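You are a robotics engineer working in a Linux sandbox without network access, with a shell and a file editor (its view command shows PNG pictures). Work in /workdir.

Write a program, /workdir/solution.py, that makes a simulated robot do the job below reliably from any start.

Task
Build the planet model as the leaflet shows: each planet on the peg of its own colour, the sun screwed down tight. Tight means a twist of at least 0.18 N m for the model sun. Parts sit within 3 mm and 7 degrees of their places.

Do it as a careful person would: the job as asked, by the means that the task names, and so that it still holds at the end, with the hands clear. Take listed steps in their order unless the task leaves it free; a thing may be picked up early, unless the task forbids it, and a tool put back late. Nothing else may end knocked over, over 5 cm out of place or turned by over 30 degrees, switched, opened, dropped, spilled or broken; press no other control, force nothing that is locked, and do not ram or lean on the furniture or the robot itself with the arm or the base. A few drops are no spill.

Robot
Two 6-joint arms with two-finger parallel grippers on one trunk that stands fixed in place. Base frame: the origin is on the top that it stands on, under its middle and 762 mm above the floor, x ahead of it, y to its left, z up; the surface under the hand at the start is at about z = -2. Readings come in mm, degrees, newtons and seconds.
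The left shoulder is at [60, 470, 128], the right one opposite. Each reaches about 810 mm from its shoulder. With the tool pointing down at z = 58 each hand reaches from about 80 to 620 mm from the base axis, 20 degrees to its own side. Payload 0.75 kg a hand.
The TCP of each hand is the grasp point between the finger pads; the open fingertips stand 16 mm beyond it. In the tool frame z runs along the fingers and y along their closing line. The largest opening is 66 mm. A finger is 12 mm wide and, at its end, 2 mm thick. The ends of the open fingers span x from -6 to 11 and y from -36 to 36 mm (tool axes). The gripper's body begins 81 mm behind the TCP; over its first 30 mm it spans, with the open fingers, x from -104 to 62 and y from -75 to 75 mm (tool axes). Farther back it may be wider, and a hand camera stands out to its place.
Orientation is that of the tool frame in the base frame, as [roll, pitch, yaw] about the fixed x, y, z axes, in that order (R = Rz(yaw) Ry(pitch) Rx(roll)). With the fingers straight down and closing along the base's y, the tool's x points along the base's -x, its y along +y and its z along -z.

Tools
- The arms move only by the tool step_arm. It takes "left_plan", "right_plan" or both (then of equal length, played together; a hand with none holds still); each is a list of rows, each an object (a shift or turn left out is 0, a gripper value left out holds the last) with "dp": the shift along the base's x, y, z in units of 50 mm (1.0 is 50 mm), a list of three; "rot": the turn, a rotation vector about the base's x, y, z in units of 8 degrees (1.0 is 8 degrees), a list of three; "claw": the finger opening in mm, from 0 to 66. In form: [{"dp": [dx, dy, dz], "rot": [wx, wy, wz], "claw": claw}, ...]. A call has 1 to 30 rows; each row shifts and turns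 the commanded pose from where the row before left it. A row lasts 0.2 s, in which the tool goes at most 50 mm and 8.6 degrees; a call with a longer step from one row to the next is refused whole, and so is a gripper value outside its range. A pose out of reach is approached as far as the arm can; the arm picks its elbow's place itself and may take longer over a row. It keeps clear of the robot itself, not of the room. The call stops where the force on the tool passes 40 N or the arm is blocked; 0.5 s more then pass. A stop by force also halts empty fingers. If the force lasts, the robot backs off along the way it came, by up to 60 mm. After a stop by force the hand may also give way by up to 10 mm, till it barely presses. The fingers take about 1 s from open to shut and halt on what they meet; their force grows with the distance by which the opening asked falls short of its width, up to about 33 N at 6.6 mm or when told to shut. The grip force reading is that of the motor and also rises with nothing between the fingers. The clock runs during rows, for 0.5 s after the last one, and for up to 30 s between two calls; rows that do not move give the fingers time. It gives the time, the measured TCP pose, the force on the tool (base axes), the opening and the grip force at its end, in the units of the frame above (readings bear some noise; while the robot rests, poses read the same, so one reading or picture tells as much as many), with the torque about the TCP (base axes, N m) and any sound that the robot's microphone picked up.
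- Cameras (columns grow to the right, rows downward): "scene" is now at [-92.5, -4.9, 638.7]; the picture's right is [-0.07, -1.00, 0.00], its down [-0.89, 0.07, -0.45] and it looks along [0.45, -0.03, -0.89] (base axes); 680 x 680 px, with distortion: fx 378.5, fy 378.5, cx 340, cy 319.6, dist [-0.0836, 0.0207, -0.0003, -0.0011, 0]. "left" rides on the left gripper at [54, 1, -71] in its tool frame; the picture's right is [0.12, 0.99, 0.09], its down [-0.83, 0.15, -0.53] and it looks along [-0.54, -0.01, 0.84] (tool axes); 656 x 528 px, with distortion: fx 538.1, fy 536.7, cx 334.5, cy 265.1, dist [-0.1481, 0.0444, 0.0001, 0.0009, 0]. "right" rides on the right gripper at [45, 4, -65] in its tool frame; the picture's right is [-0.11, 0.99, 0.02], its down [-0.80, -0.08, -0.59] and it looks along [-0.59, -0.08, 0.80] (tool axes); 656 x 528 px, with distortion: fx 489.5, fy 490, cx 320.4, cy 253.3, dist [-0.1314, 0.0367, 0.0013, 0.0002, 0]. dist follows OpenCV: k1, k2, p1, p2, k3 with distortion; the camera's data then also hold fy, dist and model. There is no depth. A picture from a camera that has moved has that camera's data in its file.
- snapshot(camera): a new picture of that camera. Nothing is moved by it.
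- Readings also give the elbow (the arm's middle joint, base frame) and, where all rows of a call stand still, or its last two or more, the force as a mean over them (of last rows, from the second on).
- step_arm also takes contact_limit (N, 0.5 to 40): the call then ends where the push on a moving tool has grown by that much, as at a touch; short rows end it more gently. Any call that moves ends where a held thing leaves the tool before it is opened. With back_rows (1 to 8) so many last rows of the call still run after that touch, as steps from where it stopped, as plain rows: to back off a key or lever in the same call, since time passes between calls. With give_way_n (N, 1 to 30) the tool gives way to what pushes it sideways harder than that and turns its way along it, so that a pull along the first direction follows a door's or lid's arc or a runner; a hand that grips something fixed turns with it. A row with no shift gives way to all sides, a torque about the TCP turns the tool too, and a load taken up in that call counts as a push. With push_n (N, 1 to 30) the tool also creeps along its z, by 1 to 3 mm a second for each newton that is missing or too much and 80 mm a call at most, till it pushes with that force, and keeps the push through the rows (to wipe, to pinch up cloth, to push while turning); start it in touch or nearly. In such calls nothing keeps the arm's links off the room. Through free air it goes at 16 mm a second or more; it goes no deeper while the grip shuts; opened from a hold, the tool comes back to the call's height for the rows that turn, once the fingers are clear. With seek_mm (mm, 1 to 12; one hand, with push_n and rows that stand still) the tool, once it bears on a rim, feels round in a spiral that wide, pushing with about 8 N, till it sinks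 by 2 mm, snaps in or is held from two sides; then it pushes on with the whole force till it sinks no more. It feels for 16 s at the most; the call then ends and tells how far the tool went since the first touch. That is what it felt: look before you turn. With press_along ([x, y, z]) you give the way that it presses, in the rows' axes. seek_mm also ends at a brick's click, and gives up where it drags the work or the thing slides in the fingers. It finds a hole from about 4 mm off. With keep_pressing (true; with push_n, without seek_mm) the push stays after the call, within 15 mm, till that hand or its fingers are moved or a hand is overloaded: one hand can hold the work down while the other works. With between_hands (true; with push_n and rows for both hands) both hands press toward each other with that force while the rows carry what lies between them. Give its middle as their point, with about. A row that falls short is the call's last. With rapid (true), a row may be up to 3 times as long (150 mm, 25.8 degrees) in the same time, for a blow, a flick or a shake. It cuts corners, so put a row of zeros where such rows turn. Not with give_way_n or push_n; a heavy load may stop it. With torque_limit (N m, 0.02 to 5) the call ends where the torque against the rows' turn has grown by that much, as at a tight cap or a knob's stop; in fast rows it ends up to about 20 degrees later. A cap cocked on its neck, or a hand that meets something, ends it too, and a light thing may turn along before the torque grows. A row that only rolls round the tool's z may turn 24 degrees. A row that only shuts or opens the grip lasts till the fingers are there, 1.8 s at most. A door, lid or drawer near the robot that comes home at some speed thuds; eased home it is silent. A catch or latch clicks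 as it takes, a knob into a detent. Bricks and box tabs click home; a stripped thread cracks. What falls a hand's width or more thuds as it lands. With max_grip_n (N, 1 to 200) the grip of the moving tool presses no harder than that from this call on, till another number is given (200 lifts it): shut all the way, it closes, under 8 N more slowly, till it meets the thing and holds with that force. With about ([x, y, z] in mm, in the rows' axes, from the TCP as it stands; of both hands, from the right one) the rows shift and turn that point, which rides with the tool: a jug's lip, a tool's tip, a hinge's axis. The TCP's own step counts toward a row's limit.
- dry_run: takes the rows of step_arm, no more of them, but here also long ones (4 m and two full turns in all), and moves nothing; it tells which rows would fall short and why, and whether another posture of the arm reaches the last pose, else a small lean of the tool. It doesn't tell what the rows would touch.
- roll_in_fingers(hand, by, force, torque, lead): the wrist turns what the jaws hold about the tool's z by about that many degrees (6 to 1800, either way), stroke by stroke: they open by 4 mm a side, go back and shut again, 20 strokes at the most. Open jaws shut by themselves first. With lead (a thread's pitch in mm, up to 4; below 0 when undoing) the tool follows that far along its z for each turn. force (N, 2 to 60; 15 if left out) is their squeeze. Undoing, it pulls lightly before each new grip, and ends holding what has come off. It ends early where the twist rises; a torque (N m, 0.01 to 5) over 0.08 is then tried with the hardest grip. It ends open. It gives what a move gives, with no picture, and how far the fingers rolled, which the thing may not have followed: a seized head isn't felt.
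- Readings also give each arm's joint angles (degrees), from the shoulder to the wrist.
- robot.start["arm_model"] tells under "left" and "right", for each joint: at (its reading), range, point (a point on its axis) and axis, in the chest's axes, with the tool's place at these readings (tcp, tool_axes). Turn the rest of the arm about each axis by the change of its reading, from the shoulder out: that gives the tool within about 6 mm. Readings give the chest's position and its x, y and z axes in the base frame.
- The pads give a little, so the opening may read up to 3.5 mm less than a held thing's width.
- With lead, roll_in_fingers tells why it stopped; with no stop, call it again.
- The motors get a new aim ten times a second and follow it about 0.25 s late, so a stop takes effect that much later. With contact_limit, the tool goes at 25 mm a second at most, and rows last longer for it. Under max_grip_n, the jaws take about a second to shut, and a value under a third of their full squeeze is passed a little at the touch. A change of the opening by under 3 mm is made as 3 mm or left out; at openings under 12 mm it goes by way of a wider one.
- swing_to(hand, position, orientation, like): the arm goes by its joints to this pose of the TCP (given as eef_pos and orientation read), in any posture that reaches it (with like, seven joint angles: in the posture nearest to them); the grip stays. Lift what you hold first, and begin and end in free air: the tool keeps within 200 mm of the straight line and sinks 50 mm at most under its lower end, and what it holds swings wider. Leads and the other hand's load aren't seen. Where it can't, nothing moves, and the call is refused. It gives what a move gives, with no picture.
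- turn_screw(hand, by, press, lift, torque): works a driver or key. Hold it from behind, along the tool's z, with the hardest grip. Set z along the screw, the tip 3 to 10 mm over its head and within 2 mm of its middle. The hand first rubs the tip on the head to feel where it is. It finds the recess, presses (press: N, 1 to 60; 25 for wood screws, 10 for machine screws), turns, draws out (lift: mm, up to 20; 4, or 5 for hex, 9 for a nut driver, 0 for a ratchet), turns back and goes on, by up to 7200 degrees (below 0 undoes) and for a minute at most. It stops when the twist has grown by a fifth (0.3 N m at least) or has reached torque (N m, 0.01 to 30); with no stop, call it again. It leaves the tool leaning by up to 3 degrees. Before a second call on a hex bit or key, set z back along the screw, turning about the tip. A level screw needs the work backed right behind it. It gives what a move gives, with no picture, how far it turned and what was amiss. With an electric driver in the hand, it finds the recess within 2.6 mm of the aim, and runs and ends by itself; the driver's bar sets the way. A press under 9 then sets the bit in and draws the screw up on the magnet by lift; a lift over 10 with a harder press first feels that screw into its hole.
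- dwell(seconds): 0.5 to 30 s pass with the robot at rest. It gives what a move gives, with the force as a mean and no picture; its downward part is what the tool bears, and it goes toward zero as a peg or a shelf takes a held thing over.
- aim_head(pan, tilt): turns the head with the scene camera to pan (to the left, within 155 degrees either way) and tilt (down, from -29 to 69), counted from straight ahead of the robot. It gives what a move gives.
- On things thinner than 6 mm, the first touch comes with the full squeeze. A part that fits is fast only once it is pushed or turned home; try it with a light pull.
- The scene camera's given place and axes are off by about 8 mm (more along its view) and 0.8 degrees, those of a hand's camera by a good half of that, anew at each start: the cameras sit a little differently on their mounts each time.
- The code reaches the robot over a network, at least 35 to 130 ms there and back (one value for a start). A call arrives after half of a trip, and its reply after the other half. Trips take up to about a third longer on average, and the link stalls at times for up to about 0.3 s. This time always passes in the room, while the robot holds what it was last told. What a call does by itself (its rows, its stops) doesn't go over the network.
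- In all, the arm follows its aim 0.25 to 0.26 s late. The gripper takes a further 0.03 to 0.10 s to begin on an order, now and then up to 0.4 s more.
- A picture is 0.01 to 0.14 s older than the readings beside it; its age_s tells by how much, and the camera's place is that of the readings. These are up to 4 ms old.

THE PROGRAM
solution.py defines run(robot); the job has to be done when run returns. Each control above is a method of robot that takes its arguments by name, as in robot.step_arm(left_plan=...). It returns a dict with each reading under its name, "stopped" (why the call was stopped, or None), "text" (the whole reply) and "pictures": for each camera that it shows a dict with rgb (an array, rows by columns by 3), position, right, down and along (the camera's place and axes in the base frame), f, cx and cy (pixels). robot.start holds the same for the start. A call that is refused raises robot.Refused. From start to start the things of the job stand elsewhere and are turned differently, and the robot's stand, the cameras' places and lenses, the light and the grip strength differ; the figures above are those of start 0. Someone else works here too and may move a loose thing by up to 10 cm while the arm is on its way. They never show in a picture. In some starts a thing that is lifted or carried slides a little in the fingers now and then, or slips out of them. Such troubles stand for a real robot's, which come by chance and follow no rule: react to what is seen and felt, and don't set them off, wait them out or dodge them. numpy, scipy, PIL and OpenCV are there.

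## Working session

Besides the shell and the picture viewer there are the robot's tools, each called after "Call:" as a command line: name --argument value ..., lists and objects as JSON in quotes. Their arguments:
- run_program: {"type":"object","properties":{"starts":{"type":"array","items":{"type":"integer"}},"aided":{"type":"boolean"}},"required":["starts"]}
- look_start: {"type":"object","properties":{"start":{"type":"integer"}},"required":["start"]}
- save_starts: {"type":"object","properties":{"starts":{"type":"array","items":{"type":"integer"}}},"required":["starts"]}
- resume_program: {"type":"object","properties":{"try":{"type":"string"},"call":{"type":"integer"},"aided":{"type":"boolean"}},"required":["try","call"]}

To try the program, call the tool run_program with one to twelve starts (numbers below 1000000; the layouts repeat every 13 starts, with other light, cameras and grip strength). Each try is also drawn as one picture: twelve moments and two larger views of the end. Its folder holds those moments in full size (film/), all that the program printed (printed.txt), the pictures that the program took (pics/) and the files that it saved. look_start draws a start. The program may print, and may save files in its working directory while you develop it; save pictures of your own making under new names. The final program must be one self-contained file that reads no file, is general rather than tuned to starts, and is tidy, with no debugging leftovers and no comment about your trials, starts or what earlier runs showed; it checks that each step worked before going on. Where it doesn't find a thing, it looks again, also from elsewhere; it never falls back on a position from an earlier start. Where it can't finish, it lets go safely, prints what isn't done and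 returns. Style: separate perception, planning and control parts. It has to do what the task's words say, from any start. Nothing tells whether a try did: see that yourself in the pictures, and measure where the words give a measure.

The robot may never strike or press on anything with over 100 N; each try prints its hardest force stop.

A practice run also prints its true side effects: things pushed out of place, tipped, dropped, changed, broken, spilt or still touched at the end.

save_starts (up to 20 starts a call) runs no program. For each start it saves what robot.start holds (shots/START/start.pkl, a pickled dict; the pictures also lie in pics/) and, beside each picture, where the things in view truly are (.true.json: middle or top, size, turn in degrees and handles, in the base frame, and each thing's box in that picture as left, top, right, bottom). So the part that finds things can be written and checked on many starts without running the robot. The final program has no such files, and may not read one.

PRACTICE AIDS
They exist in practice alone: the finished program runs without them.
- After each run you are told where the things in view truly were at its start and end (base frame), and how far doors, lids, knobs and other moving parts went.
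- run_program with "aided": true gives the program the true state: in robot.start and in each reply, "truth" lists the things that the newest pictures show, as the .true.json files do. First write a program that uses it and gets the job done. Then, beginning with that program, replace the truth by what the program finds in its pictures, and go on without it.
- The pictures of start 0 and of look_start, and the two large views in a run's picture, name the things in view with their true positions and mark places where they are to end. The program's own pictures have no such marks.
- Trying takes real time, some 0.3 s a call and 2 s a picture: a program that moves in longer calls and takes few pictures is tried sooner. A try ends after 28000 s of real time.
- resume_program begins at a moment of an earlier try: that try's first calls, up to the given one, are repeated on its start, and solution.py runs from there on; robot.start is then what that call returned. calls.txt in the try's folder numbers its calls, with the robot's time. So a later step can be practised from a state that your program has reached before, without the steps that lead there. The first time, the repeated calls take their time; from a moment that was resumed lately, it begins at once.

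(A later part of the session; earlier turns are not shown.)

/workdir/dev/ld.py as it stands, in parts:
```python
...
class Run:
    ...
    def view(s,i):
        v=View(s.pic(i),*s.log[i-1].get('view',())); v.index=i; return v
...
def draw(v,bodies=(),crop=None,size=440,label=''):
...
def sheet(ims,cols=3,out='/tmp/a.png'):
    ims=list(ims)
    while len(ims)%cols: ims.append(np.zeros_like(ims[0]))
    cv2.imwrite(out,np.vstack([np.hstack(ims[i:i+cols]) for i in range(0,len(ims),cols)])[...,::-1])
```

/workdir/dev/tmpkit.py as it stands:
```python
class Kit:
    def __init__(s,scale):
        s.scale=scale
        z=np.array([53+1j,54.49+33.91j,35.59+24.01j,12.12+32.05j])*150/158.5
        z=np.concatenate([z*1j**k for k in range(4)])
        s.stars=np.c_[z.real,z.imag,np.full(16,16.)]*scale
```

```bash
cd /workdir; cat dev/j1.py dev/harness.py dev/ld.py dev/fits.py dev/d.sh
```

```text
TRUE={'base':'star base','sun':'model sun','ring':'planet ring',**{n:n+' orbit arm' for n in ARMS},**{n:'planet '+n for n in PLANETS}}
def show(T): return f'{T[:3,3]} yaw {np.degrees(yaw_of(T)):.1f} tilt {np.degrees(T[:2,2])}'
class Job:
    def __init__(self, robot):
        self.robot=robot
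        self.left, self.right = Hand(robot,'left'), Hand(robot,'right')
        self.kit=Kit(0.97); self.loose={}; self.mounted={'base':pose()}
        self.base=pose(np.r_[self.truth('base')['centre'][:2],-3],rot_z(-np.pi/2))
    def truth(self,name):
        T={t['name']:t for t in self.robot.start['truth']}
        for l in _LOG: T.update({t['name']:t for t in l['reply'].get('truth',[])})
        return T[TRUE[name]]
    @property
    def table(self): return self.base[2,3]
    def bodies(self,but=None):
        return [(self.kit.parts[n].shape,T) for n,T in [*self.loose.items(),*((n,self.base@T) for n,T in self.mounted.items())] if n!=but]
    def park(self,hand):
        hand.travel(pose([300,np.sign(hand.chain.shoulder[1])*450,230],tool_rot(0)),200)
    def calibrate(self,hand,spread):
        S=[]; F=self.base
        for hd,pt,ro,ds in [(0,5,0,300),(-65,0,0,240),(-30,-15,0,230),(0,0,20,250),(65,0,0,240),(30,-15,0,230),(0,0,-20,250),(0,20,0,300)]*3:
            hand.travel(aimed_at(hand,F[:3,3]+10*UP,hd,pt,ro,ds),125); v=hand.look(); f=locate_by_stars(v,self.kit,F,(50,1))
            if not f: continue
            if np.linalg.norm((f[0]-F)[:2,3])>25: S=[]
            F=levelled(f[0]); S.append((hand.q,inverse(v.camera)@f[0]))
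            if len(S)<8: continue
            cal,B,fac,miss=fit_calibration(hand.calibration,S,spread); dbg('miss',miss)
            if miss.max()<1.0: break
            S=S[1:] if miss.argmax()<3 else S[:miss.argmax()]+S[miss.argmax()+1:]
        hand.calibration=cal; self.kit=Kit(fac*self.kit.scale)
        dbg('calib',hand.side,len(S),show(B),self.kit.scale,self.truth('white')['size'][0]/213,np.degrees(hand.calibration.values[:10]),self.truth('base'))
        NOTES[hand.side]=(hand.calibration.values,hand.calibration.stated_mount,B,self.kit.scale,S)
        self.base=B
    def survey(self,hand):
        for x,y in {'left':[(330,130),(330,290)],'right':[(320,-290),(320,-440)]}[hand.side]:
            hand.travel(aimed_at(hand,np.array([x,y,15.]),0,-12,0,310),150,66); NOTES.setdefault('survey',[]).append(hand.look().index)
    def see_model(self,view,others=()):
        f=locate_by_stars(view,self.kit,self.base,(1.5,np.radians(0.4)))
        dbg('  model',f and (twist_between(self.base,f[0])*[1,1,1,57,57,57],f[1]))
        if f: self.base=f[0]
    def rough(self,name):
        t=self.truth(name); p=self.kit.parts[name]; T=pose([*t['centre'][:2],t['foot_top_z'][0]+p.foot],rot_z(np.radians(t['yaw'])))
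        if p.kind=='arm':
            T=T@pose([-p.shape[2].place[0,3],0,0]); T[2,3]=t['centre'][2]-11
        return T
    def fit(self,what,views,part,start,prior,**k):
        f=fit_shape(views,part.shape,start,prior,self.bodies(part.name)+k.pop('more',[]),**k)
        NOTES.setdefault('fits',[]).append((views[-1].index,what,part.name,self.kit.scale,f.pose,start))
        dbg('  fit',what,part.name,twist_between(start,f.pose)*[1,1,1,57,57,57],round(f.support,2),f.count,f.spread*[1,1,1,57,57,57])
        return f
    def take(self,hand,part,goal):
        at=self.loose[part.name]=self.rough(part.name)
        heading,put,pitch=plan_transfer(hand,part,at,goal,self.bodies(part.name),self.table)
        y0=yaw_of(at); views=[]
        def grip(at): return grip_on(part,at,heading+(np.degrees(yaw_of(at)-y0) if part.kind=='arm' else 0),pitch)
        for k,h in enumerate((85,35)):
            if k==0: hand.travel(stand_off(grip(at),h),self.table+185 if 'sun' in self.mounted else 130,opening_for(part))
            else: hand.slide(stand_off(grip(at),h+(part.width/2-8 if part.foot else 0)))
            views.append(hand.look())
            at=self.fit('loose',views[-1:],part,at,trust((8,8,2),(2,2,4) if part.kind=='arm' else .3),search=10 if k==0 else 3).pose
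        dbg('at',show(at),self.truth(part.name))
        hand.slide(raised(grip(at),20)); hand.settle(raised(grip(at),20),sideways=2.5,upright=6)
        hand.slide(grip(at),6); hand.settle(grip(at),(3,0,8),1.3,1.5)
        before=hand.tool
        hand.set_fingers(0); dbg('gripped',hand.opening,hand.reply[hand.side+'_finger_force'],part.width,twist_between(before,hand.tool)[:3])
        held=inverse(hand.tool)@at; del self.loose[part.name]
        hand.slide(raised(hand.tool,40),10)
        return self.see_held(hand,part,held,hand.look(),True),put
    def see_held(self,hand,part,held,view,first=False):
        f=self.fit('held',[view],part,hand.tool@held,trust((2,1,2),(3,5,3),hand.tool[:3,:3]),search=3 if first else 0,first_reach=8)
        new=inverse(hand.tool)@f.pose; dbg('  held',new[:3,3],np.degrees(new[:2,2]),'opening',hand.opening,'tilt',round(tilt_of(f.pose),1),'true',self.truth(part.name)['tilt'])
        return new
    def put(self,hand,part,held,heading):
        def goal(height):
            G=self.base@self.mounted[part.carrier]@part.seat@pose([0,0,height])
            if part.kind!='arm':
                y=(G@inverse(held))[:3,1]; G=G@pose(rot=rot_z(np.radians(heading+90)-np.arctan2(y[1],y[0])))
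            return G@inverse(held)
        def mouth(): return carry(held,[0,0,-part.foot])
        def where():
            G=self.base@self.mounted[part.carrier]@part.seat; U=inverse(G)@hand.tool@held
            return carry(U,[0,0,-part.foot])+part.foot*UP,np.degrees(U[:2,2]),round(np.degrees(yaw_of(U)),1)
        def look():
            nonlocal held
            v=hand.look(); self.see_model(v); held=self.see_held(hand,part,held,v)
            if part.carrier!='base':
                c=self.kit.parts[part.carrier]
                f=self.fit('carrier',[v],c,self.base@self.mounted[c.name],trust(0.4,(0.3,0.3,3)) if c.kind=='arm' else trust((2,2,.5),.3),first_reach=12,more=[(part.shape,hand.tool@held)])
                self.mounted[c.name]=inverse(self.base)@f.pose
            dbg('where',*where(),hand.force)
        hand.travel(stand_off(goal(part.travel),30),self.table+(190 if 'sun' in self.mounted or part.kind=='sun' else 150)); look()
        hand.slide(goal(part.travel+6),8); look()
        hand.settle(goal(part.travel+5),mouth(),upright=3)
        for h in sorted({part.travel-6,max(part.travel-24,0),0},reverse=True):
            hand.slide(goal(h),4,free=False); dbg('down to',round(h),*where(),hand.force)
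            if where()[0][2]>h+4: look(); break
        hand.slide(goal(min(where()[0][2],h)-5),3,free=False); dbg('pressed',*where(),hand.force); look()
        if part.kind=='sun': self.screw(hand)
        hand.set_fingers(part.width+9); dbg('opened',*where(),hand.force)
        self.mounted[part.name]=self.mounted[part.carrier]@part.seat
        hand.slide(goal(part.travel+15),10); hand.slide(stand_off(hand.tool,20)); v=hand.look(); self.see_model(v)
        f=self.fit('placed',[v],part,self.base@self.mounted[part.name],trust((.5,.5,5),(2,2,3)) if part.kind=='arm' else trust((1,1,5),2),search=4)
        dbg('RESULT',part.name,show(inverse(self.base@self.mounted[part.name])@f.pose),self.truth(part.name),self.truth('base'))
        if part.kind=='arm': self.mounted[part.name]=pose(part.seat[:3,3],rot_z(yaw_of(inverse(self.base)@f.pose)))
    def screw(self,hand):
        for k in range(2):
            r=self.robot.roll_in_fingers(hand=hand.side,by=1800,force=15,torque=0.3,lead=1.25); hand._read(r); hand.aim=hand.q
            dbg('rolled',hand.tool[:3,3]-self.base[:3,3],hand.opening,r['t'],{k:v for k,v in r.items() if not k.startswith(('left','right','chest','text','truth'))}); self.see_model(hand.look()); dbg(self.truth('sun'))
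    def move_base(self):
        hand=self.right; part=self.kit.parts['base']; goal=pose([225,-25,self.table],rot_z(np.radians(-135)))
        a,b,pitch=plan_transfer(hand,part,self.base,goal,[],self.table)
        hand.travel(raised(grip_on(part,self.base,a,pitch),60),125,30); self.see_model(hand.look())
        G=grip_on(part,self.base,a,pitch); hand.slide(G,10); hand.settle(G,sideways=1.5,upright=4); hand.set_fingers(0); dbg('base grip',hand.opening,hand.force)
        G=hand.tool; H=goal@inverse(self.base)@G
        hand.slide(raised(G,20),5,free=False); dbg('lifted',twist_between(G,hand.tool),hand.force); hand.look(); dbg(self.truth('base'))
        hand.slide(raised(H,20),12,free=False)
        hand.slide(raised(H,-1),5,free=False); dbg('down',twist_between(H,hand.tool),hand.force); hand.set_fingers(30)
        hand.slide(raised(H,65)); self.base=goal; self.see_model(hand.look()); dbg(self.truth('base'))
    def mount(self,hand,name):
        part=self.kit.parts[name]; dbg('=====',name,hand.reply['t'])
        held,heading=self.take(hand,part,self.base@self.mounted[part.carrier]@part.seat)
        self.put(hand,part,held,heading)
def run(robot):
    j=Job(robot); L,R=j.left,j.right
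    j.park(L); j.calibrate(R,0.03); j.move_base(); j.survey(R); j.park(R); B=j.base
    j.calibrate(L,0.004); L.calibration.shift=(B-j.base)[:3,3]; j.base=shifted(j.base,L.calibration.shift)
    j.survey(L); j.loose={n:j.rough(n) for n in LEAFLET_ORDER}
    for n in ARMS: j.mount(L,n)
    j.park(L)
    j.mount(R,'sun')
    for n in PLANETS: j.mount(R,n)
    j.park(R); j.mount(L,'ring'); j.park(L)

# ---- development harness ----
import pickle as _pk, traceback as _tb
np.set_printoptions(precision=2,suppress=True,linewidth=220)
_LOG=[]; _DBG=open('dbg.txt','w')
def dbg(*a):
    print(f'[{len(_LOG)}]',*a,file=_DBG); _DBG.flush()
class _Robot:
    def __init__(s,r): s._r=r; s.start=r.start; s.Refused=r.Refused
    def __getattr__(s,n):
        f=getattr(s._r,n)
        def g(**k):
            r=f(**k); c=dict(r)
            c['pictures']={h:{a:(b if a!='rgb' else cv2.imencode('.png',b,[cv2.IMWRITE_PNG_COMPRESSION,1])[1].tobytes()) for a,b in p.items()} for h,p in r.get('pictures',{}).items()}
            _LOG.append(dict(call=n,args=k,reply=c))
            extra=[l for l in r['text'].split('\n') if not l.startswith(('left_','right_','t:','chest','head pan','taken','left joints allow','right joints allow'))]
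            if extra: dbg('  ROBOT',n,extra)
            return r
        return g
_vi=View.__init__
def _vinit(s,picture,camera=None,tool=None,opening=None):
    _vi(s,picture,camera,tool,opening)
    if _LOG and _LOG[-1]['call']=='snapshot': _LOG[-1]['view']=(camera,tool,opening); s.index=len(_LOG)
View.__init__=_vinit
NOTES={}
_run=run
def run(robot):
    try: _run(_Robot(robot))
    except Exception: print(_tb.format_exc()[-1200:]); dbg(_tb.format_exc())
    finally: _pk.dump(dict(log=_LOG,notes=NOTES,start={k:v for k,v in robot.start.items()}),open('log.pkl','wb'))
import pickle,os,glob
_src=sorted(glob.glob('/workdir/dev/src/*.py'))
for _f in _src: exec(compile(open(_f).read(),_f,'exec'))
if 'Kit' not in globals(): exec(open('/workdir/dev/tmpkit.py').read())
np.set_printoptions(precision=2,suppress=True,linewidth=220)
class Run:
    def __init__(s,name):
        s.dir=f'/workdir/runs/{name}'; d=pickle.load(open(s.dir+'/log.pkl','rb')); s.log=d['log']; s.notes=d['notes']; s.start=d['start']
    def pic(s,i):
        p=dict(list(s.log[i-1]['reply']['pictures'].values())[0]); p['rgb']=cv2.imdecode(np.frombuffer(p['rgb'],np.uint8),1); return p
    def view(s,i):
        v=View(s.pic(i),*s.log[i-1].get('view',())); v.index=i; return v
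    def snaps(s,cam=None): return [i+1 for i,l in enumerate(s.log) if l['call']=='snapshot' and cam in (None,l['args']['camera'])]
    def truth(s,i=None):
        T={t['name']:t for t in s.start.get('truth',[])}
        for l in s.log[:i]: T.update({t['name']:t for t in l['reply'].get('truth',[])})
        return T
def draw(v,bodies=(),crop=None,size=440,label=''):
    pts=[visible_outline(v,sh,T,[b for b in bodies if b[0] is not sh])[1] for sh,T in bodies]
    if crop is None: c=np.array([328,264.]); h=328
    elif crop=='auto':
        P=pts[0] if len(pts[0]) else np.array([[0,0],[656,528.]]); c=(P.min(0)+P.max(0))/2; h=(P.max(0)-P.min(0)).max()/2+15
    else: c=v.project(crop[0])[0]; h=crop[1]*v.matrix[0,0]/np.linalg.norm(crop[0]-v.eye)
    k=size/(2*h); M=np.array([[k,0,size/2-k*c[0]],[0,k,size/2-k*c[1]]])
    im=cv2.warpAffine(v.rgb,M,(size,size),flags=cv2.INTER_CUBIC if k>1 else cv2.INTER_LINEAR)
    for P,col in zip(pts,[(0,255,0),(255,0,0)]+[(0,255,255)]*30):
        for p in P@M[:,:2].T+M[:,2]: cv2.circle(im,tuple(np.round(p*16).astype(int)),10,col,-1,cv2.LINE_AA,4)
    im=np.ascontiguousarray(im[::-1,::-1]) if v.tool is not None else im
    cv2.putText(im,f'{getattr(v,"index","")} {label}',(3,14),0,0.45,(255,255,0),1,cv2.LINE_AA)
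    return im
def sheet(ims,cols=3,out='/tmp/a.png'):
    ims=list(ims)
    while len(ims)%cols: ims.append(np.zeros_like(ims[0]))
    cv2.imwrite(out,np.vstack([np.hstack(ims[i:i+cols]) for i in range(0,len(ims),cols)])[...,::-1])
exec(open('/workdir/dev/ld.py').read())
import sys
r=Run(sys.argv[1]); ims=[]
for a in sys.argv[2:]:
    i=int(a.rstrip('c')); v=r.view(i)
    B=[(Kit(f[3]).parts[f[2]].shape,f[4]) for f in r.notes.get('fits',[]) if f[0]==i]
    ims.append(draw(v,B,'auto' if a.endswith('c') and B else None))
sheet(ims)
#!/bin/bash
sed -e "s/'name': '[a-z ]*', //g; s/, 'size': \[[^]]*\]//g; s/, 'box': \[[^]]*\]//g; s/  */ /g; s/'centre': //g; s/'foot_top_z': //g; s/array//g; s/\.0,/,/g; s/'//g" /workdir/runs/$1/dbg.txt
```

View /workdir/start0/pics/000_scene.png

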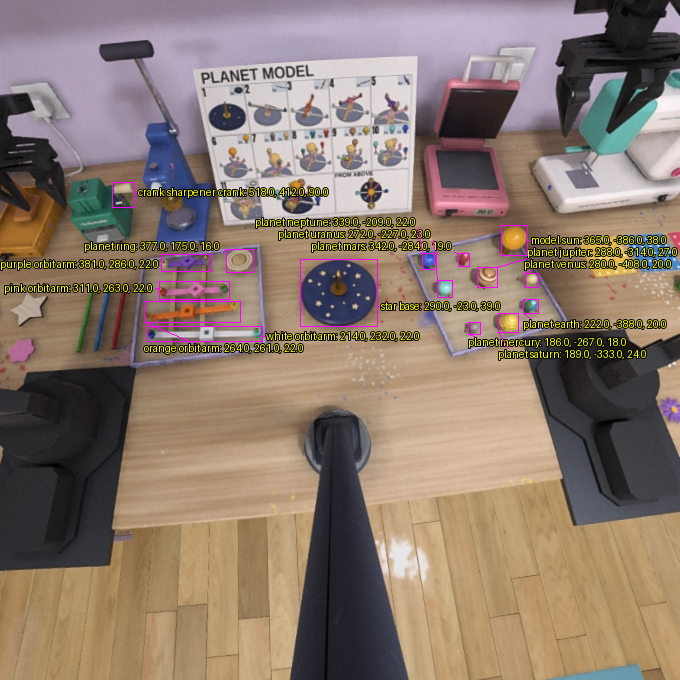

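```bash
cd /workdir; ls runs/011_start16 runs/011_start16/film shots/0 shots/0/pics; head -c 3000 /tmp/all.txt; echo; bash dev/d.sh 011_start16 | cut -c1-220 | head -120
```

```text
runs/011_start16:
calls.txt
dbg.txt
film
film.png
log.pkl
pics
printed.txt
solution.py

runs/011_start16/film:
00_0s.png
01_22s.png
02_45s.png
03_72s.png
04_95s.png
05_120s.png
06_155s.png
07_195s.png
08_306s.png
09_433s.png
10_534s.png
11_655s.png

shots/0:
pics
start.pkl

shots/0/pics:
000_left.json
000_left.png
000_left.true.json
000_right.json
000_right.png
000_right.true.json
000_scene.json
000_scene.png
000_scene.true.json
--- 0 [394.7, 471.0, 202.6] [348.1, -377.7, 323.4] [-4.2, 63.1] [0.2, -0.1, 128.0] [1.0, -0.0003, 0.0] [-92.5  -4.9 638.7] [('scene', (680, 680, 3), 378.5), ('right', (528, 656, 3), 489.5), ('left', (528, 656, 3), 538.1)]
    star base [290.0, -23.0, 39.0] [148.0, 148.0, 81.0] -55.0 0 [-2.0, 79.0]
    white orbit arm [214.0, 232.0, 22.0] [210.0, 24.0, 22.0] 89.0 4 [3.0, 41.0]
    orange orbit arm [264.0, 261.0, 22.0] [181.0, 24.0, 22.0] -86.0 0 [11.0, 33.0]
    pink orbit arm [311.0, 263.0, 22.0] [137.0, 34.0, 22.0] 89.0 0 [11.0, 33.0]
    purple orbit arm [381.0, 286.0, 22.0] [104.0, 34.0, 22.0] 90.0 0 [11.0, 33.0]
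    planet mercury [186.0, -267.0, 18.0] [18.0, 18.0, 29.0] 18.0 0 [3.0, 32.0]
    planet venus [280.0, -408.0, 20.0] [22.0, 22.0, 33.0] -91.0 0 [3.0, 36.0]
    planet earth [222.0, -388.0, 20.0] [23.0, 23.0, 34.0] -110.0 0 [3.0, 37.0]
    planet mars [342.0, -284.0, 19.0] [20.0, 20.0, 31.0] -68.0 0 [3.0, 34.0]
    planet jupiter [288.0, -314.0, 27.0] [38.0, 38.0, 48.0] 134.0 0 [3.0, 52.0]
    planet saturn [189.0, -333.0, 24.0] [37.0, 37.0, 41.0] 173.0 0 [3.0, 45.0]
    planet uranus [272.0, -227.0, 23.0] [28.0, 28.0, 39.0] 22.0 0 [3.0, 42.0]
    planet neptune [339.0, -209.0, 22.0] [27.0, 27.0, 38.0] 119.0 0 [3.0, 41.0]
    planet ring [377.0, 175.0, 16.0] [53.0, 53.0, 6.0] -79.0 0 [13.0, 19.0]
    model sun [365.0, -386.0, 38.0] [47.0, 47.0, 69.0] 50.0 0 [3.0, 72.0]
--- 1 [396.2, 469.9, 275.2] [306.7, -468.7, 280.8] [-13.1, 58.0] [0.0, -0.1, 127.8] [1.0, 0.0001, 0.0] [-87.4 -16.9 645.1] [('scene', (680, 680, 3), 366.7), ('right', (528, 656, 3), 480.7), ('left', (528, 656, 3), 521.7)]
    star base [294.0, -115.0, 37.0] [145.0, 145.0, 79.0] -69.0 0 [-3.0, 76.0]
    white orbit arm [262.0, 175.0, 21.0] [206.0, 23.0, 21.0] 88.0 0 [10.0, 32.0]
    orange orbit arm [315.0, 172.0, 21.0] [177.0, 23.0, 21.0] 86.0 0 [10.0, 32.0]
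    pink orbit arm [375.0, 194.0, 21.0] [135.0, 33.0, 21.0] 88.0 0 [10.0, 32.0]
    purple orbit arm [427.0, 177.0, 21.0] [102.0, 33.0, 21.0] -119.0 0 [10.0, 32.0]
    planet mercury [304.0, -469.0, 16.0] [17.0, 17.0, 28.0] 134.0 0 [2.0, 30.0]
    planet venus [208.0, -336.0, 18.0] [21.0, 21.0, 32.0] 96.0 0 [2.0, 34.0]
    planet earth [366.0, -417.0, 18.0] [22.0, 22.0, 33.0] 69.0 0 [2.0, 35.0]
    planet mars [219.0, -480.0, 17.0] [19.0, 19.0, 30.0] 72.0 0 [2.0, 32.0]
    planet jupiter [295.0, -393.0, 26.0] [37.0, 37.0, 47.0] -122.0 0 [2.0, 49.0]
    planet saturn [227.0, -393.0, 22.0] [36.0, 36.0, 41.0] 45.0 0 [2.0, 43.0]
    planet uranus [367.0, -311.0, 21.0] [27.0, 27.0, 38.0] 152.0 0 [2.0, 40.0]
    planet neptune [285.0, -351.0, 20.0] [26.0, 26.0, 37.0] -175.0 0 [2.0, 39.0]
    planet ring [427.0, 83.0, 15.0] [52.0, 52.0, 6.0] 82.0 0 [13.0, 18.0]
    model sun [361.0, -477.0, 36.0] [47.0, 47.0, 68.0] 119.0 0 [2.0, 70.0]
    wooden star [398.0, 526.0, 0.0] [73.0, 70.0, 6.0] 142.0 0 [-3.0, 3.0]
--- 2 [395.7, 469.4, 257.7] [296.3, -341.4, 262.7] [-10.8, 65.0] [-0.0, 0.1, 127.9] [1.0, 0.0002, 0.0] [-96.1 -12.1 6
[17] miss [0.3 0.78 0.18 0.32 0.57 0.29 0.73 0.37]
[17] calib right 8 [356.93 0.03 1.81] yaw -81.3 tilt [0. 0.] 0.9645454096064923 0.9624413145539906 [-0.01 -0.1 -0.25 1.19 -1.24 -1.28 0. -0.02 -0.07 0.11] {[355, -3, 39.0], yaw: -80, tilt: 0, [-1, 78.0]}
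[17] plan base [ 0.7 98.7 45. 15. 0.2 0.1]
[19] model (([ 0.05, -0.63, -0.01, -0.02, 0.08, 0.06]), 8)
[20] settle [0.43 0.52 0.13]
[21] base grip 7.5 [-1.5 -2.5 3.9]
[22] lifted [-1.94 -3.35 6.36 -0.03 0.01 0.01] [-0.2 1. -9.5]
[23] {[353, -7, 45.0], yaw: -80, tilt: 1, [3, 87.0]}
[25] down [-0.66 -2.92 -0.45 -0.01 0. -0. ] [-3. -8.1 7.8]
[28] model (([-0.84, -3.37, -0.66, 0.03, -0.05, -1.13]), 7)
[28] {[222, -30, 39.0], yaw: -134, tilt: 0, [-1, 78.0]}
[49] miss [0.35 0.56 0.47 0.57 0.73 0.56 0.81 0.43]
[49] calib left 8 [222.79 -28.31 0.32] yaw -136.1 tilt [0. 0.] 0.9623125673504869 0.9624413145539906 [-0.01 -0.27 -0.02 -0.45 0. -1.75 -0. 0.05 0.03 -0.01] {[222, -30, 39.0], yaw: -134, tilt: 0, [-1, 78.0]}
[53] ===== white 77.5
[53] plan white [ 5.7 269. 43.9 10. 0.1 5.4]
[55] fit loose white [ 1.95 0.25 1.07 -0.05 -0.15 0.08] 0.84 233 [0.1 0.55 0.68 0.24 0.52 0.06]
[57] fit loose white [ 0.13 0.24 -0.08 0.1 -0.06 0.05] 0.87 227 [0.08 0.31 0.35 0.15 0.39 0.04]
[57] at [211.99 213.68 12.98] yaw 89.1 tilt [-0.21 -0.04] {[210, 218, 23.0], yaw: 89, tilt: 0, [12, 33.0]}
[58] settle [ 0.3 -0.66 0.98]
[59] settle [-0.94 -0.06 -0.77]
[60] gripped 22.5 32.8 23.095501616411685 [ 0.18 -0.36 -0.47]
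[62] fit held white [ 1.49 -0.4 -0.3 -0.24 -0.07 0.25] 0.85 186 [0.06 0.23 0.24 0.12 0.35 0.04]
[62] held [ 4.7 0.29 20.42] [-9.97 0.12] opening 22.5 tilt 0.6 true 0
[64] model (([-0.03, -0.33, -0.34, -0.1 , -0.24, -0.06]), 10)
[64] fit held white [-0.27 -0.39 0.43 -0.55 -0.23 0.02] 0.83 185 [0.14 0.18 0.24 0.26 0.25 0.04]
[64] held [ 5.09 0.19 19.91] [-10.18 0.67] opening 22.5 tilt 0.7 true 1
[64] where [18.53 1.38 91.66] [-0.47 -0.4 ] 0.1 [-0.4 1.6 0.7]
[66] model (([-0.01, 0.07, 0.26, 0.02, -0.06, 0.02]), 9)
[66] fit held white [-0.05 -0.08 0.08 -0.07 -0.06 -0.03] 0.83 185 [0.14 0.18 0.24 0.27 0.25 0.04]
[66] held [ 5.17 0.18 19.82] [-10.19 0.77] opening 22.5 tilt 0.3 true 0
[66] where [-0.9 0.07 65.97] [-0.11 -0.01] 0.0 [ 1.1 -6. 0.6]
[66] settle [-0.69 -0.58 -1.31]
[67] down to 54 [-0.61 -0.81 51.22] [0.28 0.65] 0.1 [0.8 1.3 0.2]
[68] down to 36 [ 0.16 0.09 40.3 ] [-0.03 0.15] -0.1 [-0.1 1. 1. ]
[69] model (([-0.11, 0.09, 0.03, -0. , 0.08, 0.04]), 8)
[69] fit held white [ 0.05 0.09 -0.08 0.27 0.09 0. ] 0.86 180 [0.14 0.18 0.24 0.27 0.25 0.04]
[69] held [ 5.08 0.21 19.91] [-10.07 0.5 ] opening 22.5 tilt 0.3 true 1
[69] where [ 0.1 0.14 40.19] [0.15 0.36] -0.1 [-0.1 1. 1. ]
[70] pressed [-0.02 -0.12 32.62] [0.06 0.23] -0.2 [ 1.1 -2.9 0.2]
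[71] model (([ 0. , 0.01, 0.12, 0.03, -0.06, -0.09]), 9)
[71] fit held white [-0.02 -0.03 0.06 -0.06 -0. -0.01] 0.79 175 [0.14 0.18 0.24 0.26 0.25 0.04]
[71] held [ 5.1 0.2 19.84] [-10.11 0.55] opening 22.5 tilt 0.1 true 0
[71] where [-0.03 -0.09 32.56] [-0.04 0.21] -0.2 [ 1.1 -2.9 0.2]
[72] opened [-0.03 -0.09 32.56] [-0.04 0.21] -0.2 [ 1. -4.8 -0.1]
[75] model (([ 0.18, -0.04, -0.29, 0. , 0.01, 0.01]), 12)
[75] fit placed white [-0.29 -0.19 0.52 0. 0.01 -0.24] 0.86 195 [0.2 0.22 0.54 0.43 0.41 0.06]
[75] RESULT white [ 0.34 -0.06 0.52] yaw -0.2 tilt [-0.01 0.01] {[219, -33, 31.0], yaw: -137, tilt: 0, [20, 42.0]} {[222, -30, 39.0], yaw: -134, tilt: 0, [-1, 78.0]}
[75] ===== orange 106.6
[75] plan orange [ 2.4 -77. 133.8 0. 0. 2.3]
[77] fit loose orange [ 1.47 0.91 1.44 0.12 -0.14 0.04] 0.84 333 [0.09 0.14 0.26 0.18 0.36 0.03]
[79] fit loose orange [ 0.06 -0.18 -0.1 -0.06 0.24 0.02] 0.82 242 [0.1 0.16 0.26 0.16 0.43 0.04]
[79] at [260.8 227.23 13.34] yaw -76.9 tilt [ 0.11 -0.06] {[261, 219, 23.0], yaw: -77, tilt: 0, [12, 33.0]}
[80] settle [0.16 0.74 0.29]
[81] settle [-0.98 0.31 0.48]
[82] gripped 22.5 33.1 23.095501616411685 [-0.02 0.16 -0.1 ]
[84] fit held orange [ 1.24 -0.14 -0.76 -0.44 -0.18 -0.29] 0.77 181 [0.08 0.15 0.24 0.15 0.39 0.04]
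[84] held [ 3.48 0.33 19.16] [ 0.4 -0.22] opening 22.5 tilt 0.6 true 0
[86] model (([ 0.16, -0.24, 0.16, 0.1 , 0.21, 0.04]), 7)
[86] fit held orange [-0.04 -0.01 0.02 -0.18 0.16 0.13] 0.8 181 [0.14 0.11 0.25 0.27 0.29 0.04]
[86] held [ 3.46 0.36 19.14] [ 0.38 -0.46] opening 22.5 tilt 0.1 true 0
[86] where [-16.36 -0.84 78.6 ] [ 0.14 -0.07] -0.0 [-1.1 5.5 -0.2]
[88] model (([-0.01, 0.07, 0.13, 0.07, 0.01, 0.08]), 6)
[88] fit held orange [ 0.04 -0.03 0.05 -0.07 0.04 0.01] 0.78 182 [0.13 0.1 0.24 0.28 0.3 0.04]
[88] held [ 3.51 0.36 19.1 ] [ 0.36 -0.54] opening 22.5 tilt 0.1 true 0
[88] where [-1.05 -0.45 55.75] [ 0.13 -0.18] -0.1 [ 2.1 -5.7 0. ]
[88] settle [-1.05 0.45 -2.63]
[89] down to 42 [-0.19 -1.02 41.44] [-0.04 -0.09] -0.0 [ 0.1 -1.1 0.6]
[90] down to 24 [ 0.68 -0.01 22.85] [ 0.04 -0.06] -0.2 [-0.4 -0.7 1.3]
[91] down to 0 [ 0.64 -0.25 -0.51] [-0.11 -0.06] 0.1 [-0.1 -1.2 1.8]
[92] pressed [ 0.27 -0.18 -0.61] [ 0.04 -0.11] 0.1 [-0.9 3.4 15.1]
[93] model None
[93] fit held orange [-0.07 0.14 0.07 0.18 -0.33 -0.04] 0.79 142 [0.16 0.14 0.32 0.33 0.32 0.04]
[93] held [ 3.36 0.31 19.03] [ 0.26 -0.17] opening 22.5 tilt 0.4 true 0
[93] where [ 0.42 -0.23 -0.54] [0.14 0.25] 0.1 [-0.9 3.4 15.1]
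[94] opened [ 1.23 -0.3 -0.4 ] [-0.06 0.31] 0.1 [-1.6 2.4 -1.4]
[97] model (([ 0.16, -0.04, 0.33, -0.13, -0.16, -0.04]), 10)
[97] fit placed orange [-0.07 0.03 0.04 -0.09 -0.07 0.12] 0.78 196 [0.24 0.21 0.65 0.45 0.46 0.06]
[97] RESULT orange [0.07 0.02 0.04] yaw 0.1 tilt [ 0.12 -0.01] {[217, -24, 42.0], yaw: 134, tilt: 0, [32, 53.0]} {[222, -30, 39.0], yaw: -134, tilt: 0, [-1, 78.0]}
[97] ===== pink 140.2
[97] plan pink [ 1.8 416. 223.9 0. 0.5 1.4]
[100] fit loose pink [ 1.63 1.34 1.07 0.43 -1.19 0.7 ] 0.89 315 [0.13 0.16 0.29 0.26 0.47 0.1 ]
[102] fit loose pink [-0.09 0.14 0.35 0.31 0.25 0.19] 0.89 246 [0.08 0.06 0.13 0.22 0.44 0.08]
[102] at [313.64 258.81 13.42] yaw 101.9 tilt [-0.94 -0.76] {[311, 263, 23.0], yaw: 101, tilt: 0, [12, 33.0]}
[103] settle [1.67 0.02 0.08]
[104] settle [-0.41 0.27 -1.2 ]
[105] gripped 23.4 32.8 23.095501616411685 [-0.4 0.39 -1.05]
[107] fit held pink [-0.71 0.05 0.71 -1.24 2.25 -0.91] 0.35 147 [0.17 0.1 0.16 0.62 0.83 0.32]
[107] held [ 3.96 0.53 18.43] [-2.33 -1.19] opening 23.4 tilt 1.4 true 0
[110] model (([-0.01, 0.39, -0.02, 0.14, 0.22, 0.03]), 5)
[110] fit held pink [ 0.44 -0.07 0.34 -1.9 -2.41 0.43] 0.32 142 [0.19 0.12 0.2 0.8 0.78 0.4 ]
[110] held [ 4.2 0.89 18.07] [-2.71 -4.24] opening 23.4 tilt 3.2 true 2
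[110] where [-12.88 12.36 68.48] [-2. -2.56] 0.4 [-1.3 4.4 -0.6]
[112] model (([ 0.2 , 0.14, -0.41, 0.23, -0.09, -0. ]), 6)
[112] fit held pink [-0.09 -0.13 -0.2 -0.77 -1. -0.84] 0.45 144 [0.19 0.08 0.18 0.63 0.72 0.35]
[112] held [ 4.05 0.93 18.28] [-2.88 -5.5 ] opening 23.4 tilt 1.2 true 4
[112] where [-0.16 -0.43 41.98] [-0.87 -1.07] -1.0 [-1.5 4. -1.3]
[112] settle [ 0.43 -0.17 -0.42]
[113] down to 31 [ 0.62 0.34 30.37] [-0.01 0.08] 0.1 [-2.2 5.3 -1.1]
[114] down to 13 [-0.25 1.33 21.94] [-0.48 -0.26] 0.5 [-1.2 4.4 14.2]
[115] model (([ 0.08, 0.05, 0.37, -0.02, -0.01, 0.04]), 6)
[115] fit held pink [-0.17 0.18 0.02 1.09 1.39 -0.94] 0.46 142 [0.15 0.1 0.14 0.57 0.59 0.27]
[115] held [ 4.06 0.68 18.28] [-2.71 -3.74] opening 23.4 tilt 1.4 true 5
[115] where [-0.35 1.09 21.58] [0.61 1.16] -0.5 [-1.2 4.4 14.2]
[116] pressed [-0.42 0.92 21.47] [-0.56 -0.08] 0.3 [0. 2.3 8. ]
[117] model (([-0.05, 0.05, 0.02, 0.04, -0.01, 0.01]), 6)
[117] fit held pink [ 0.03 0.15 0.06 0.55 -0.11 -0.11] 0.45 141 [0.15 0.14 0.17 0.68 0.61 0.31]
[117] held [ 4.19 0.59 18.22] [-3.19 -3.44] opening 23.4 tilt 0.4 true 4
[117] where [-0.56 1. 21.51] [-0.04 -0.18] 0.1 [0. 2.3 8. ]
[118] opened [ 0.49 1.37 18.73] [-0.37 -0.42] -0.0 [ 0. -1.3 0.4]
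[121] model (([-0.51, -0.43, -0.19, -0.02, -0.25, 0.03]), 5)
[121] fit placed pink [ 0.08 0.25 0.13 -0.4 -0.32 1.8 ] 0.85 194 [0.16 0.07 0.26 0.38 0.75 0.16]
[121] RESULT pink [-0.25 0.08 0.13] yaw 1.8 tilt [-0.38 -0.32] {[222, -35, 54.0], yaw: -89, tilt: 0, [43, 65.0]} {[222, -30, 39.0], yaw: -134, tilt: 0, [-1, 78.0]}
[121] ===== purple 178.0
[121] plan purple [ 2.5 219. 314. 0. 1.2 1.4]
[123] fit loose purple [ 1.8 0.57 2.18 0.06 -0.04 -0.09] 0.89 310 [0.18 0.16 0.35 0.29 0.47 0.12]
[125] fit loose purple [ 0.33 0.25 0.21 0.01 -0.84 0.09] 0.85 262 [0.1 0.08 0.18 0.23 0.42 0.09]
[125] at [386.64 245.61 14.39] yaw -96.0 tilt [-0.89 -0.07] {[384, 240, 23.0], yaw: -96, tilt: 0, [12, 33.0]}
[126] settle [ 1.98 -0.94 1.17]
[127] settle [-0.05 0.02 -0.3 ]
[128] gripped 23.4 33.0 23.095501616411685 [-0.74 -0.17 -0.8 ]
```

```bash
cd /workdir; cat > /tmp/s.py <<'E'
exec(open('/workdir/dev/ld.py').read())
ims=[]
for n in ('011_start16','011_start20','011_start27','011_start32'):
    r=Run(n)
    for i in r.notes['survey']: ims.append(draw(r.view(i),size=400))
sheet(ims,4)
E
python /tmp/s.py
```

```text
(no output)
```

View /tmp/a.png

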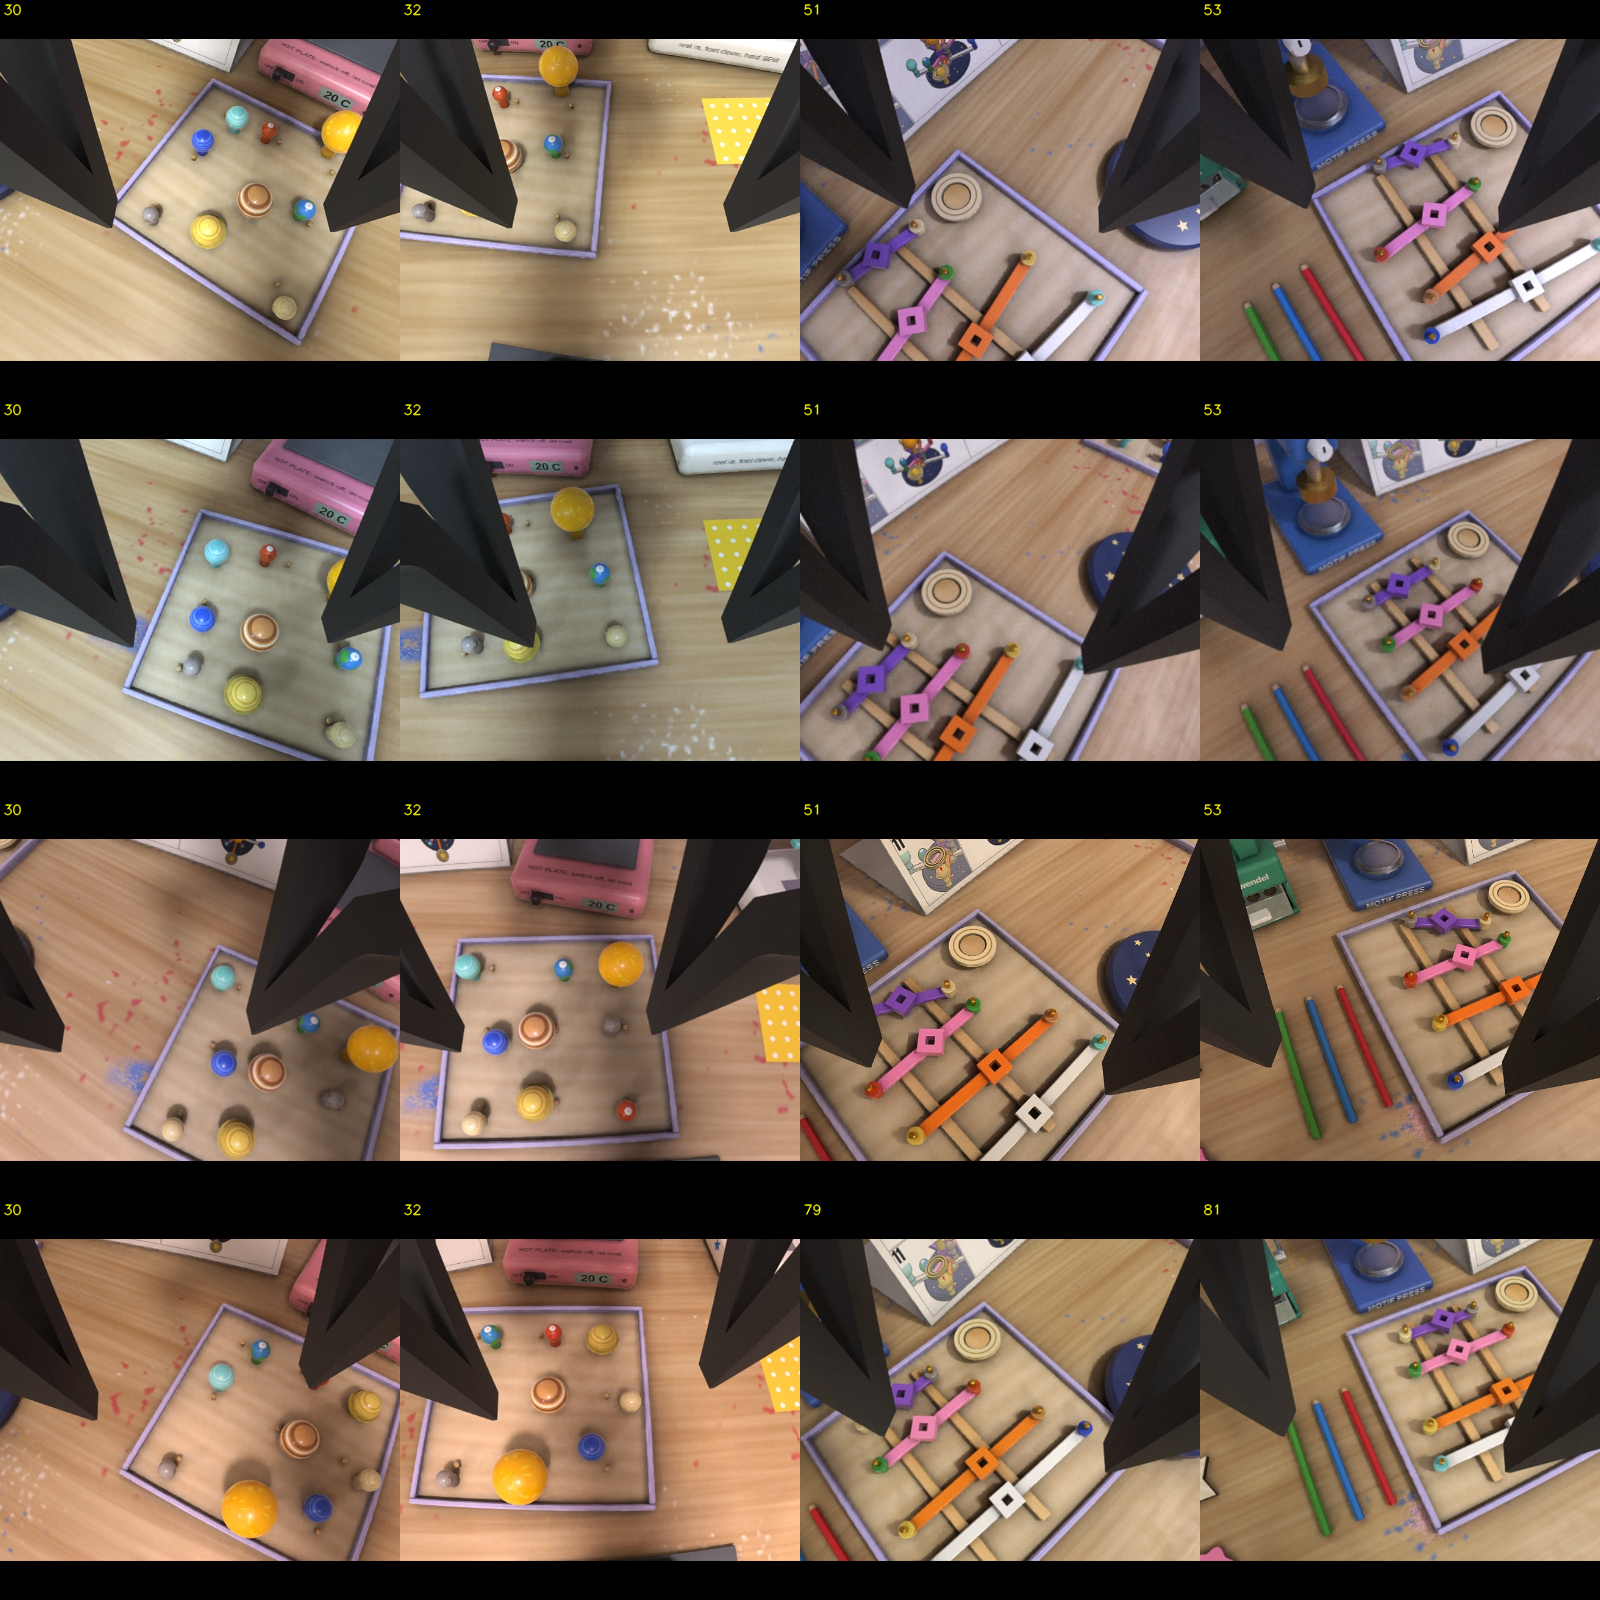

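```bash
cd /workdir; for r in 011_start20 011_start32; do echo == $r; bash dev/d.sh $r | cut -c1-260 | grep -A22 "===== neptune"; done; bash dev/d.sh 011_start16 | cut -c1-230 | grep -A42 "===== sun"
```

```text
== 011_start20
== 011_start32
[347] ===== neptune 595.8
[347] plan neptune [ 1.3 30. 75. 20. 0.3 0. ]
[349] fit loose neptune [ 4.33 9.8 -0.63 0.04 0.14 0. ] 0.97 126 [0.35 0.2 0.38 0.24 0.27 0.3 ]
[351] fit loose neptune [ 0.12 -0.94 1.14 -0.04 0.08 0. ] 0.98 126 [0.19 0.09 0.17 0.2 0.25 0.3 ]
[351] at [ 277.45 -435.14 25.57] yaw 88.0 tilt [0.22 0. ] {[273, -444, 20.0], yaw: 88, tilt: 0, [1, 39.0]}
[352] settle [1.23 0.31 1.05]
[353] settle [-0.57 -1.44 0.63]
[354] settle [-1.31 0.52 -1.47]
[355] settle [-0.52 0.05 -0.44]
[356] gripped 24.0 28.8 26.424832289057314 [0.39 0.17 0.08]
[358] fit held neptune [ 0.16 -0.28 0.45 -0.24 0.65 -0. ] 0.98 84 [0.13 0.08 0.09 0.25 0.35 2.98]
[358] held [5.32 0.02 2.77] [-20.57 -0.21] opening 24.0 tilt 0.8 true 0
[359] ROBOT step_arm [heard: thud, stopped in row 11 (right hand): the held thing left the tool; the commanded pose is now the measured one]
[359] Traceback (most recent call last):
 File "solution.py", line 1098, in run
 try: _run(_Robot(robot))
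 ~~~~^^^^^^^^^^^^^^^
 File "solution.py", line 1069, in run
 for n in PLANETS: j.mount(R,n)
 ~~~~~~~^^^^^
 File "solution.py", line 1060, in mount
 self.put(hand,part,held,heading)
 ~~~~~~~~^^^^^^^^^^^^^^^^^^^^^^^^
[143] ===== sun 49.0
[143] plan sun [ 15.9 180. 75. 0. 15.9 0. ]
[145] fit loose sun [ 6.22 3.89 3.43 -0.05 -0.24 -0. ] 0.95 110 [0.16 0.06 0.25 0.26 0.21 0.3 ]
[147] fit loose sun [-0.19 -0.06 0. -0.01 -0.15 0. ] 0.97 109 [0.1 0.04 0.15 0.24 0.18 0.3 ]
[147] at [ 480.03 -376.17 51.7 ] yaw 64.0 tilt [-0.39 0.06] {[474, -380, 38.0], yaw: 64, tilt: 0, [4, 71.0]}
[148] settle [-0.52 -2.39 0.22]
[149] settle [-0.64 -0.59 -0.51]
[150] gripped 44.1 32.7 46.19100323282337 [-0.38 -0.65 -1.49]
[152] fit held sun [ 0.18 -0.04 -0.17 0. -0. 0. ] 0.96 69 [0.04 0.04 0.06 2.98 4.97 2.98]
[152] held [ 4.4 -0.01 2.19] [-0.58 -0.11] opening 44.1 tilt 0.4 true 0
[154] model None
[154] fit held sun [ 0.06 -0.06 0.03 -0. -0. -0. ] 0.99 68 [0.04 0.04 0.06 4.86 3.16 2.99]
[154] held [ 4.44 -0.08 2.15] [-0.58 -0.11] opening 44.1 tilt 1.1 true 1
[154] where [17.71 9.43 42.49] [-0.19 0.06] 94.9 [-1.1 -3.3 -1. ]
[156] model None
[156] fit held sun [-0.01 -0. 0.01 -0. -0. -0. ] 0.99 68 [0.04 0.04 0.06 4.86 3.16 2.98]
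[156] held [ 4.45 -0.07 2.14] [-0.58 -0.11] opening 44.1 tilt 0.9 true 1
[156] where [ 0.14 1.27 19.29] [0.06 0.12] 95.1 [-2.2 -3.5 -0.7]
[156] settle [-0.79 1. -0.81]
[157] down to 7 [-0.57 -0.6 8.13] [ 0.33 -0.07] 94.9 [ 0.4 -0.3 0.7]
[158] down to 0 [-0.37 -0.5 7.01] [ 0.51 -0.09] 95.1 [-2. -5.1 15.5]
[159] model None
[159] fit held sun [-0.01 -0.02 0.15 0. -0. -0. ] 1.0 68 [0.04 0.04 0.06 4.87 3.16 2.98]
[159] held [ 4.47 -0.06 2. ] [-0.57 -0.11] opening 44.1 tilt 0.5 true 0
[159] where [-0.35 -0.5 7.16] [ 0.51 -0.09] 95.1 [-2. -5.1 15.5]
[160] pressed [-0.02 -0.6 6.82] [0.8 0.05] 95.0 [-3.2 -5.2 16.2]
[161] model None
[161] fit held sun [-0.01 -0.01 0.05 0. -0. -0. ] 1.0 68 [0.04 0.04 0.06 4.86 3.16 2.98]
[161] held [ 4.49 -0.06 1.95] [-0.57 -0.1 ] opening 44.1 tilt 0.5 true 0
[161] where [-0.01 -0.59 6.87] [0.81 0.05] 95.0 [-3.2 -5.2 16.2]
[162] ROBOT roll_in_fingers [fingers rolled: 1060.0, strokes: 7]
[162] rolled [ -0.71 -2.34 105.1 ] 64.5 306.0 {stopped: None, t: 306, head pan, tilt: [-8.5, 59.3], fingers rolled: 1060, strokes: 7, pictures: {}}
[163] model None
[163] {[217, -32, 103.0], yaw: -21, tilt: 0, [70, 137.0]}
[164] ROBOT roll_in_fingers [fingers rolled: 540.0, strokes: 4]
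[164] rolled [-6.34 -2.93 78.67] 66.0 368.9 {stopped: None, t: 368.9, head pan, tilt: [-8.5, 59.3], fingers rolled: 540, strokes: 4, pictures: {}}
[165] model None
[165] {[205, -30, 102.0], yaw: 153, tilt: 0, [68, 136.0]}
[166] opened [ 5.92 -7.61 -33.03] [-0.29 0.7 ] -62.9 [ 0.7 2.3 -1.5]
[170] model None
[170] fit placed sun [-0.16 3.22 2.13 -0. 0. -0. ] 0.2 100 [0.13 0.28 0.5 1.99 1.99 1.99]
[170] RESULT sun [-2.08 -2.45 2.14] yaw -0.0 tilt [-0. -0.] {[202, -32, 102.0], yaw: 168, tilt: 0, [68, 136.0]} {[202, -32, 39.0], yaw: 165, tilt: 0, [-1, 78.0]}
[170] ===== mercury 382.7
```

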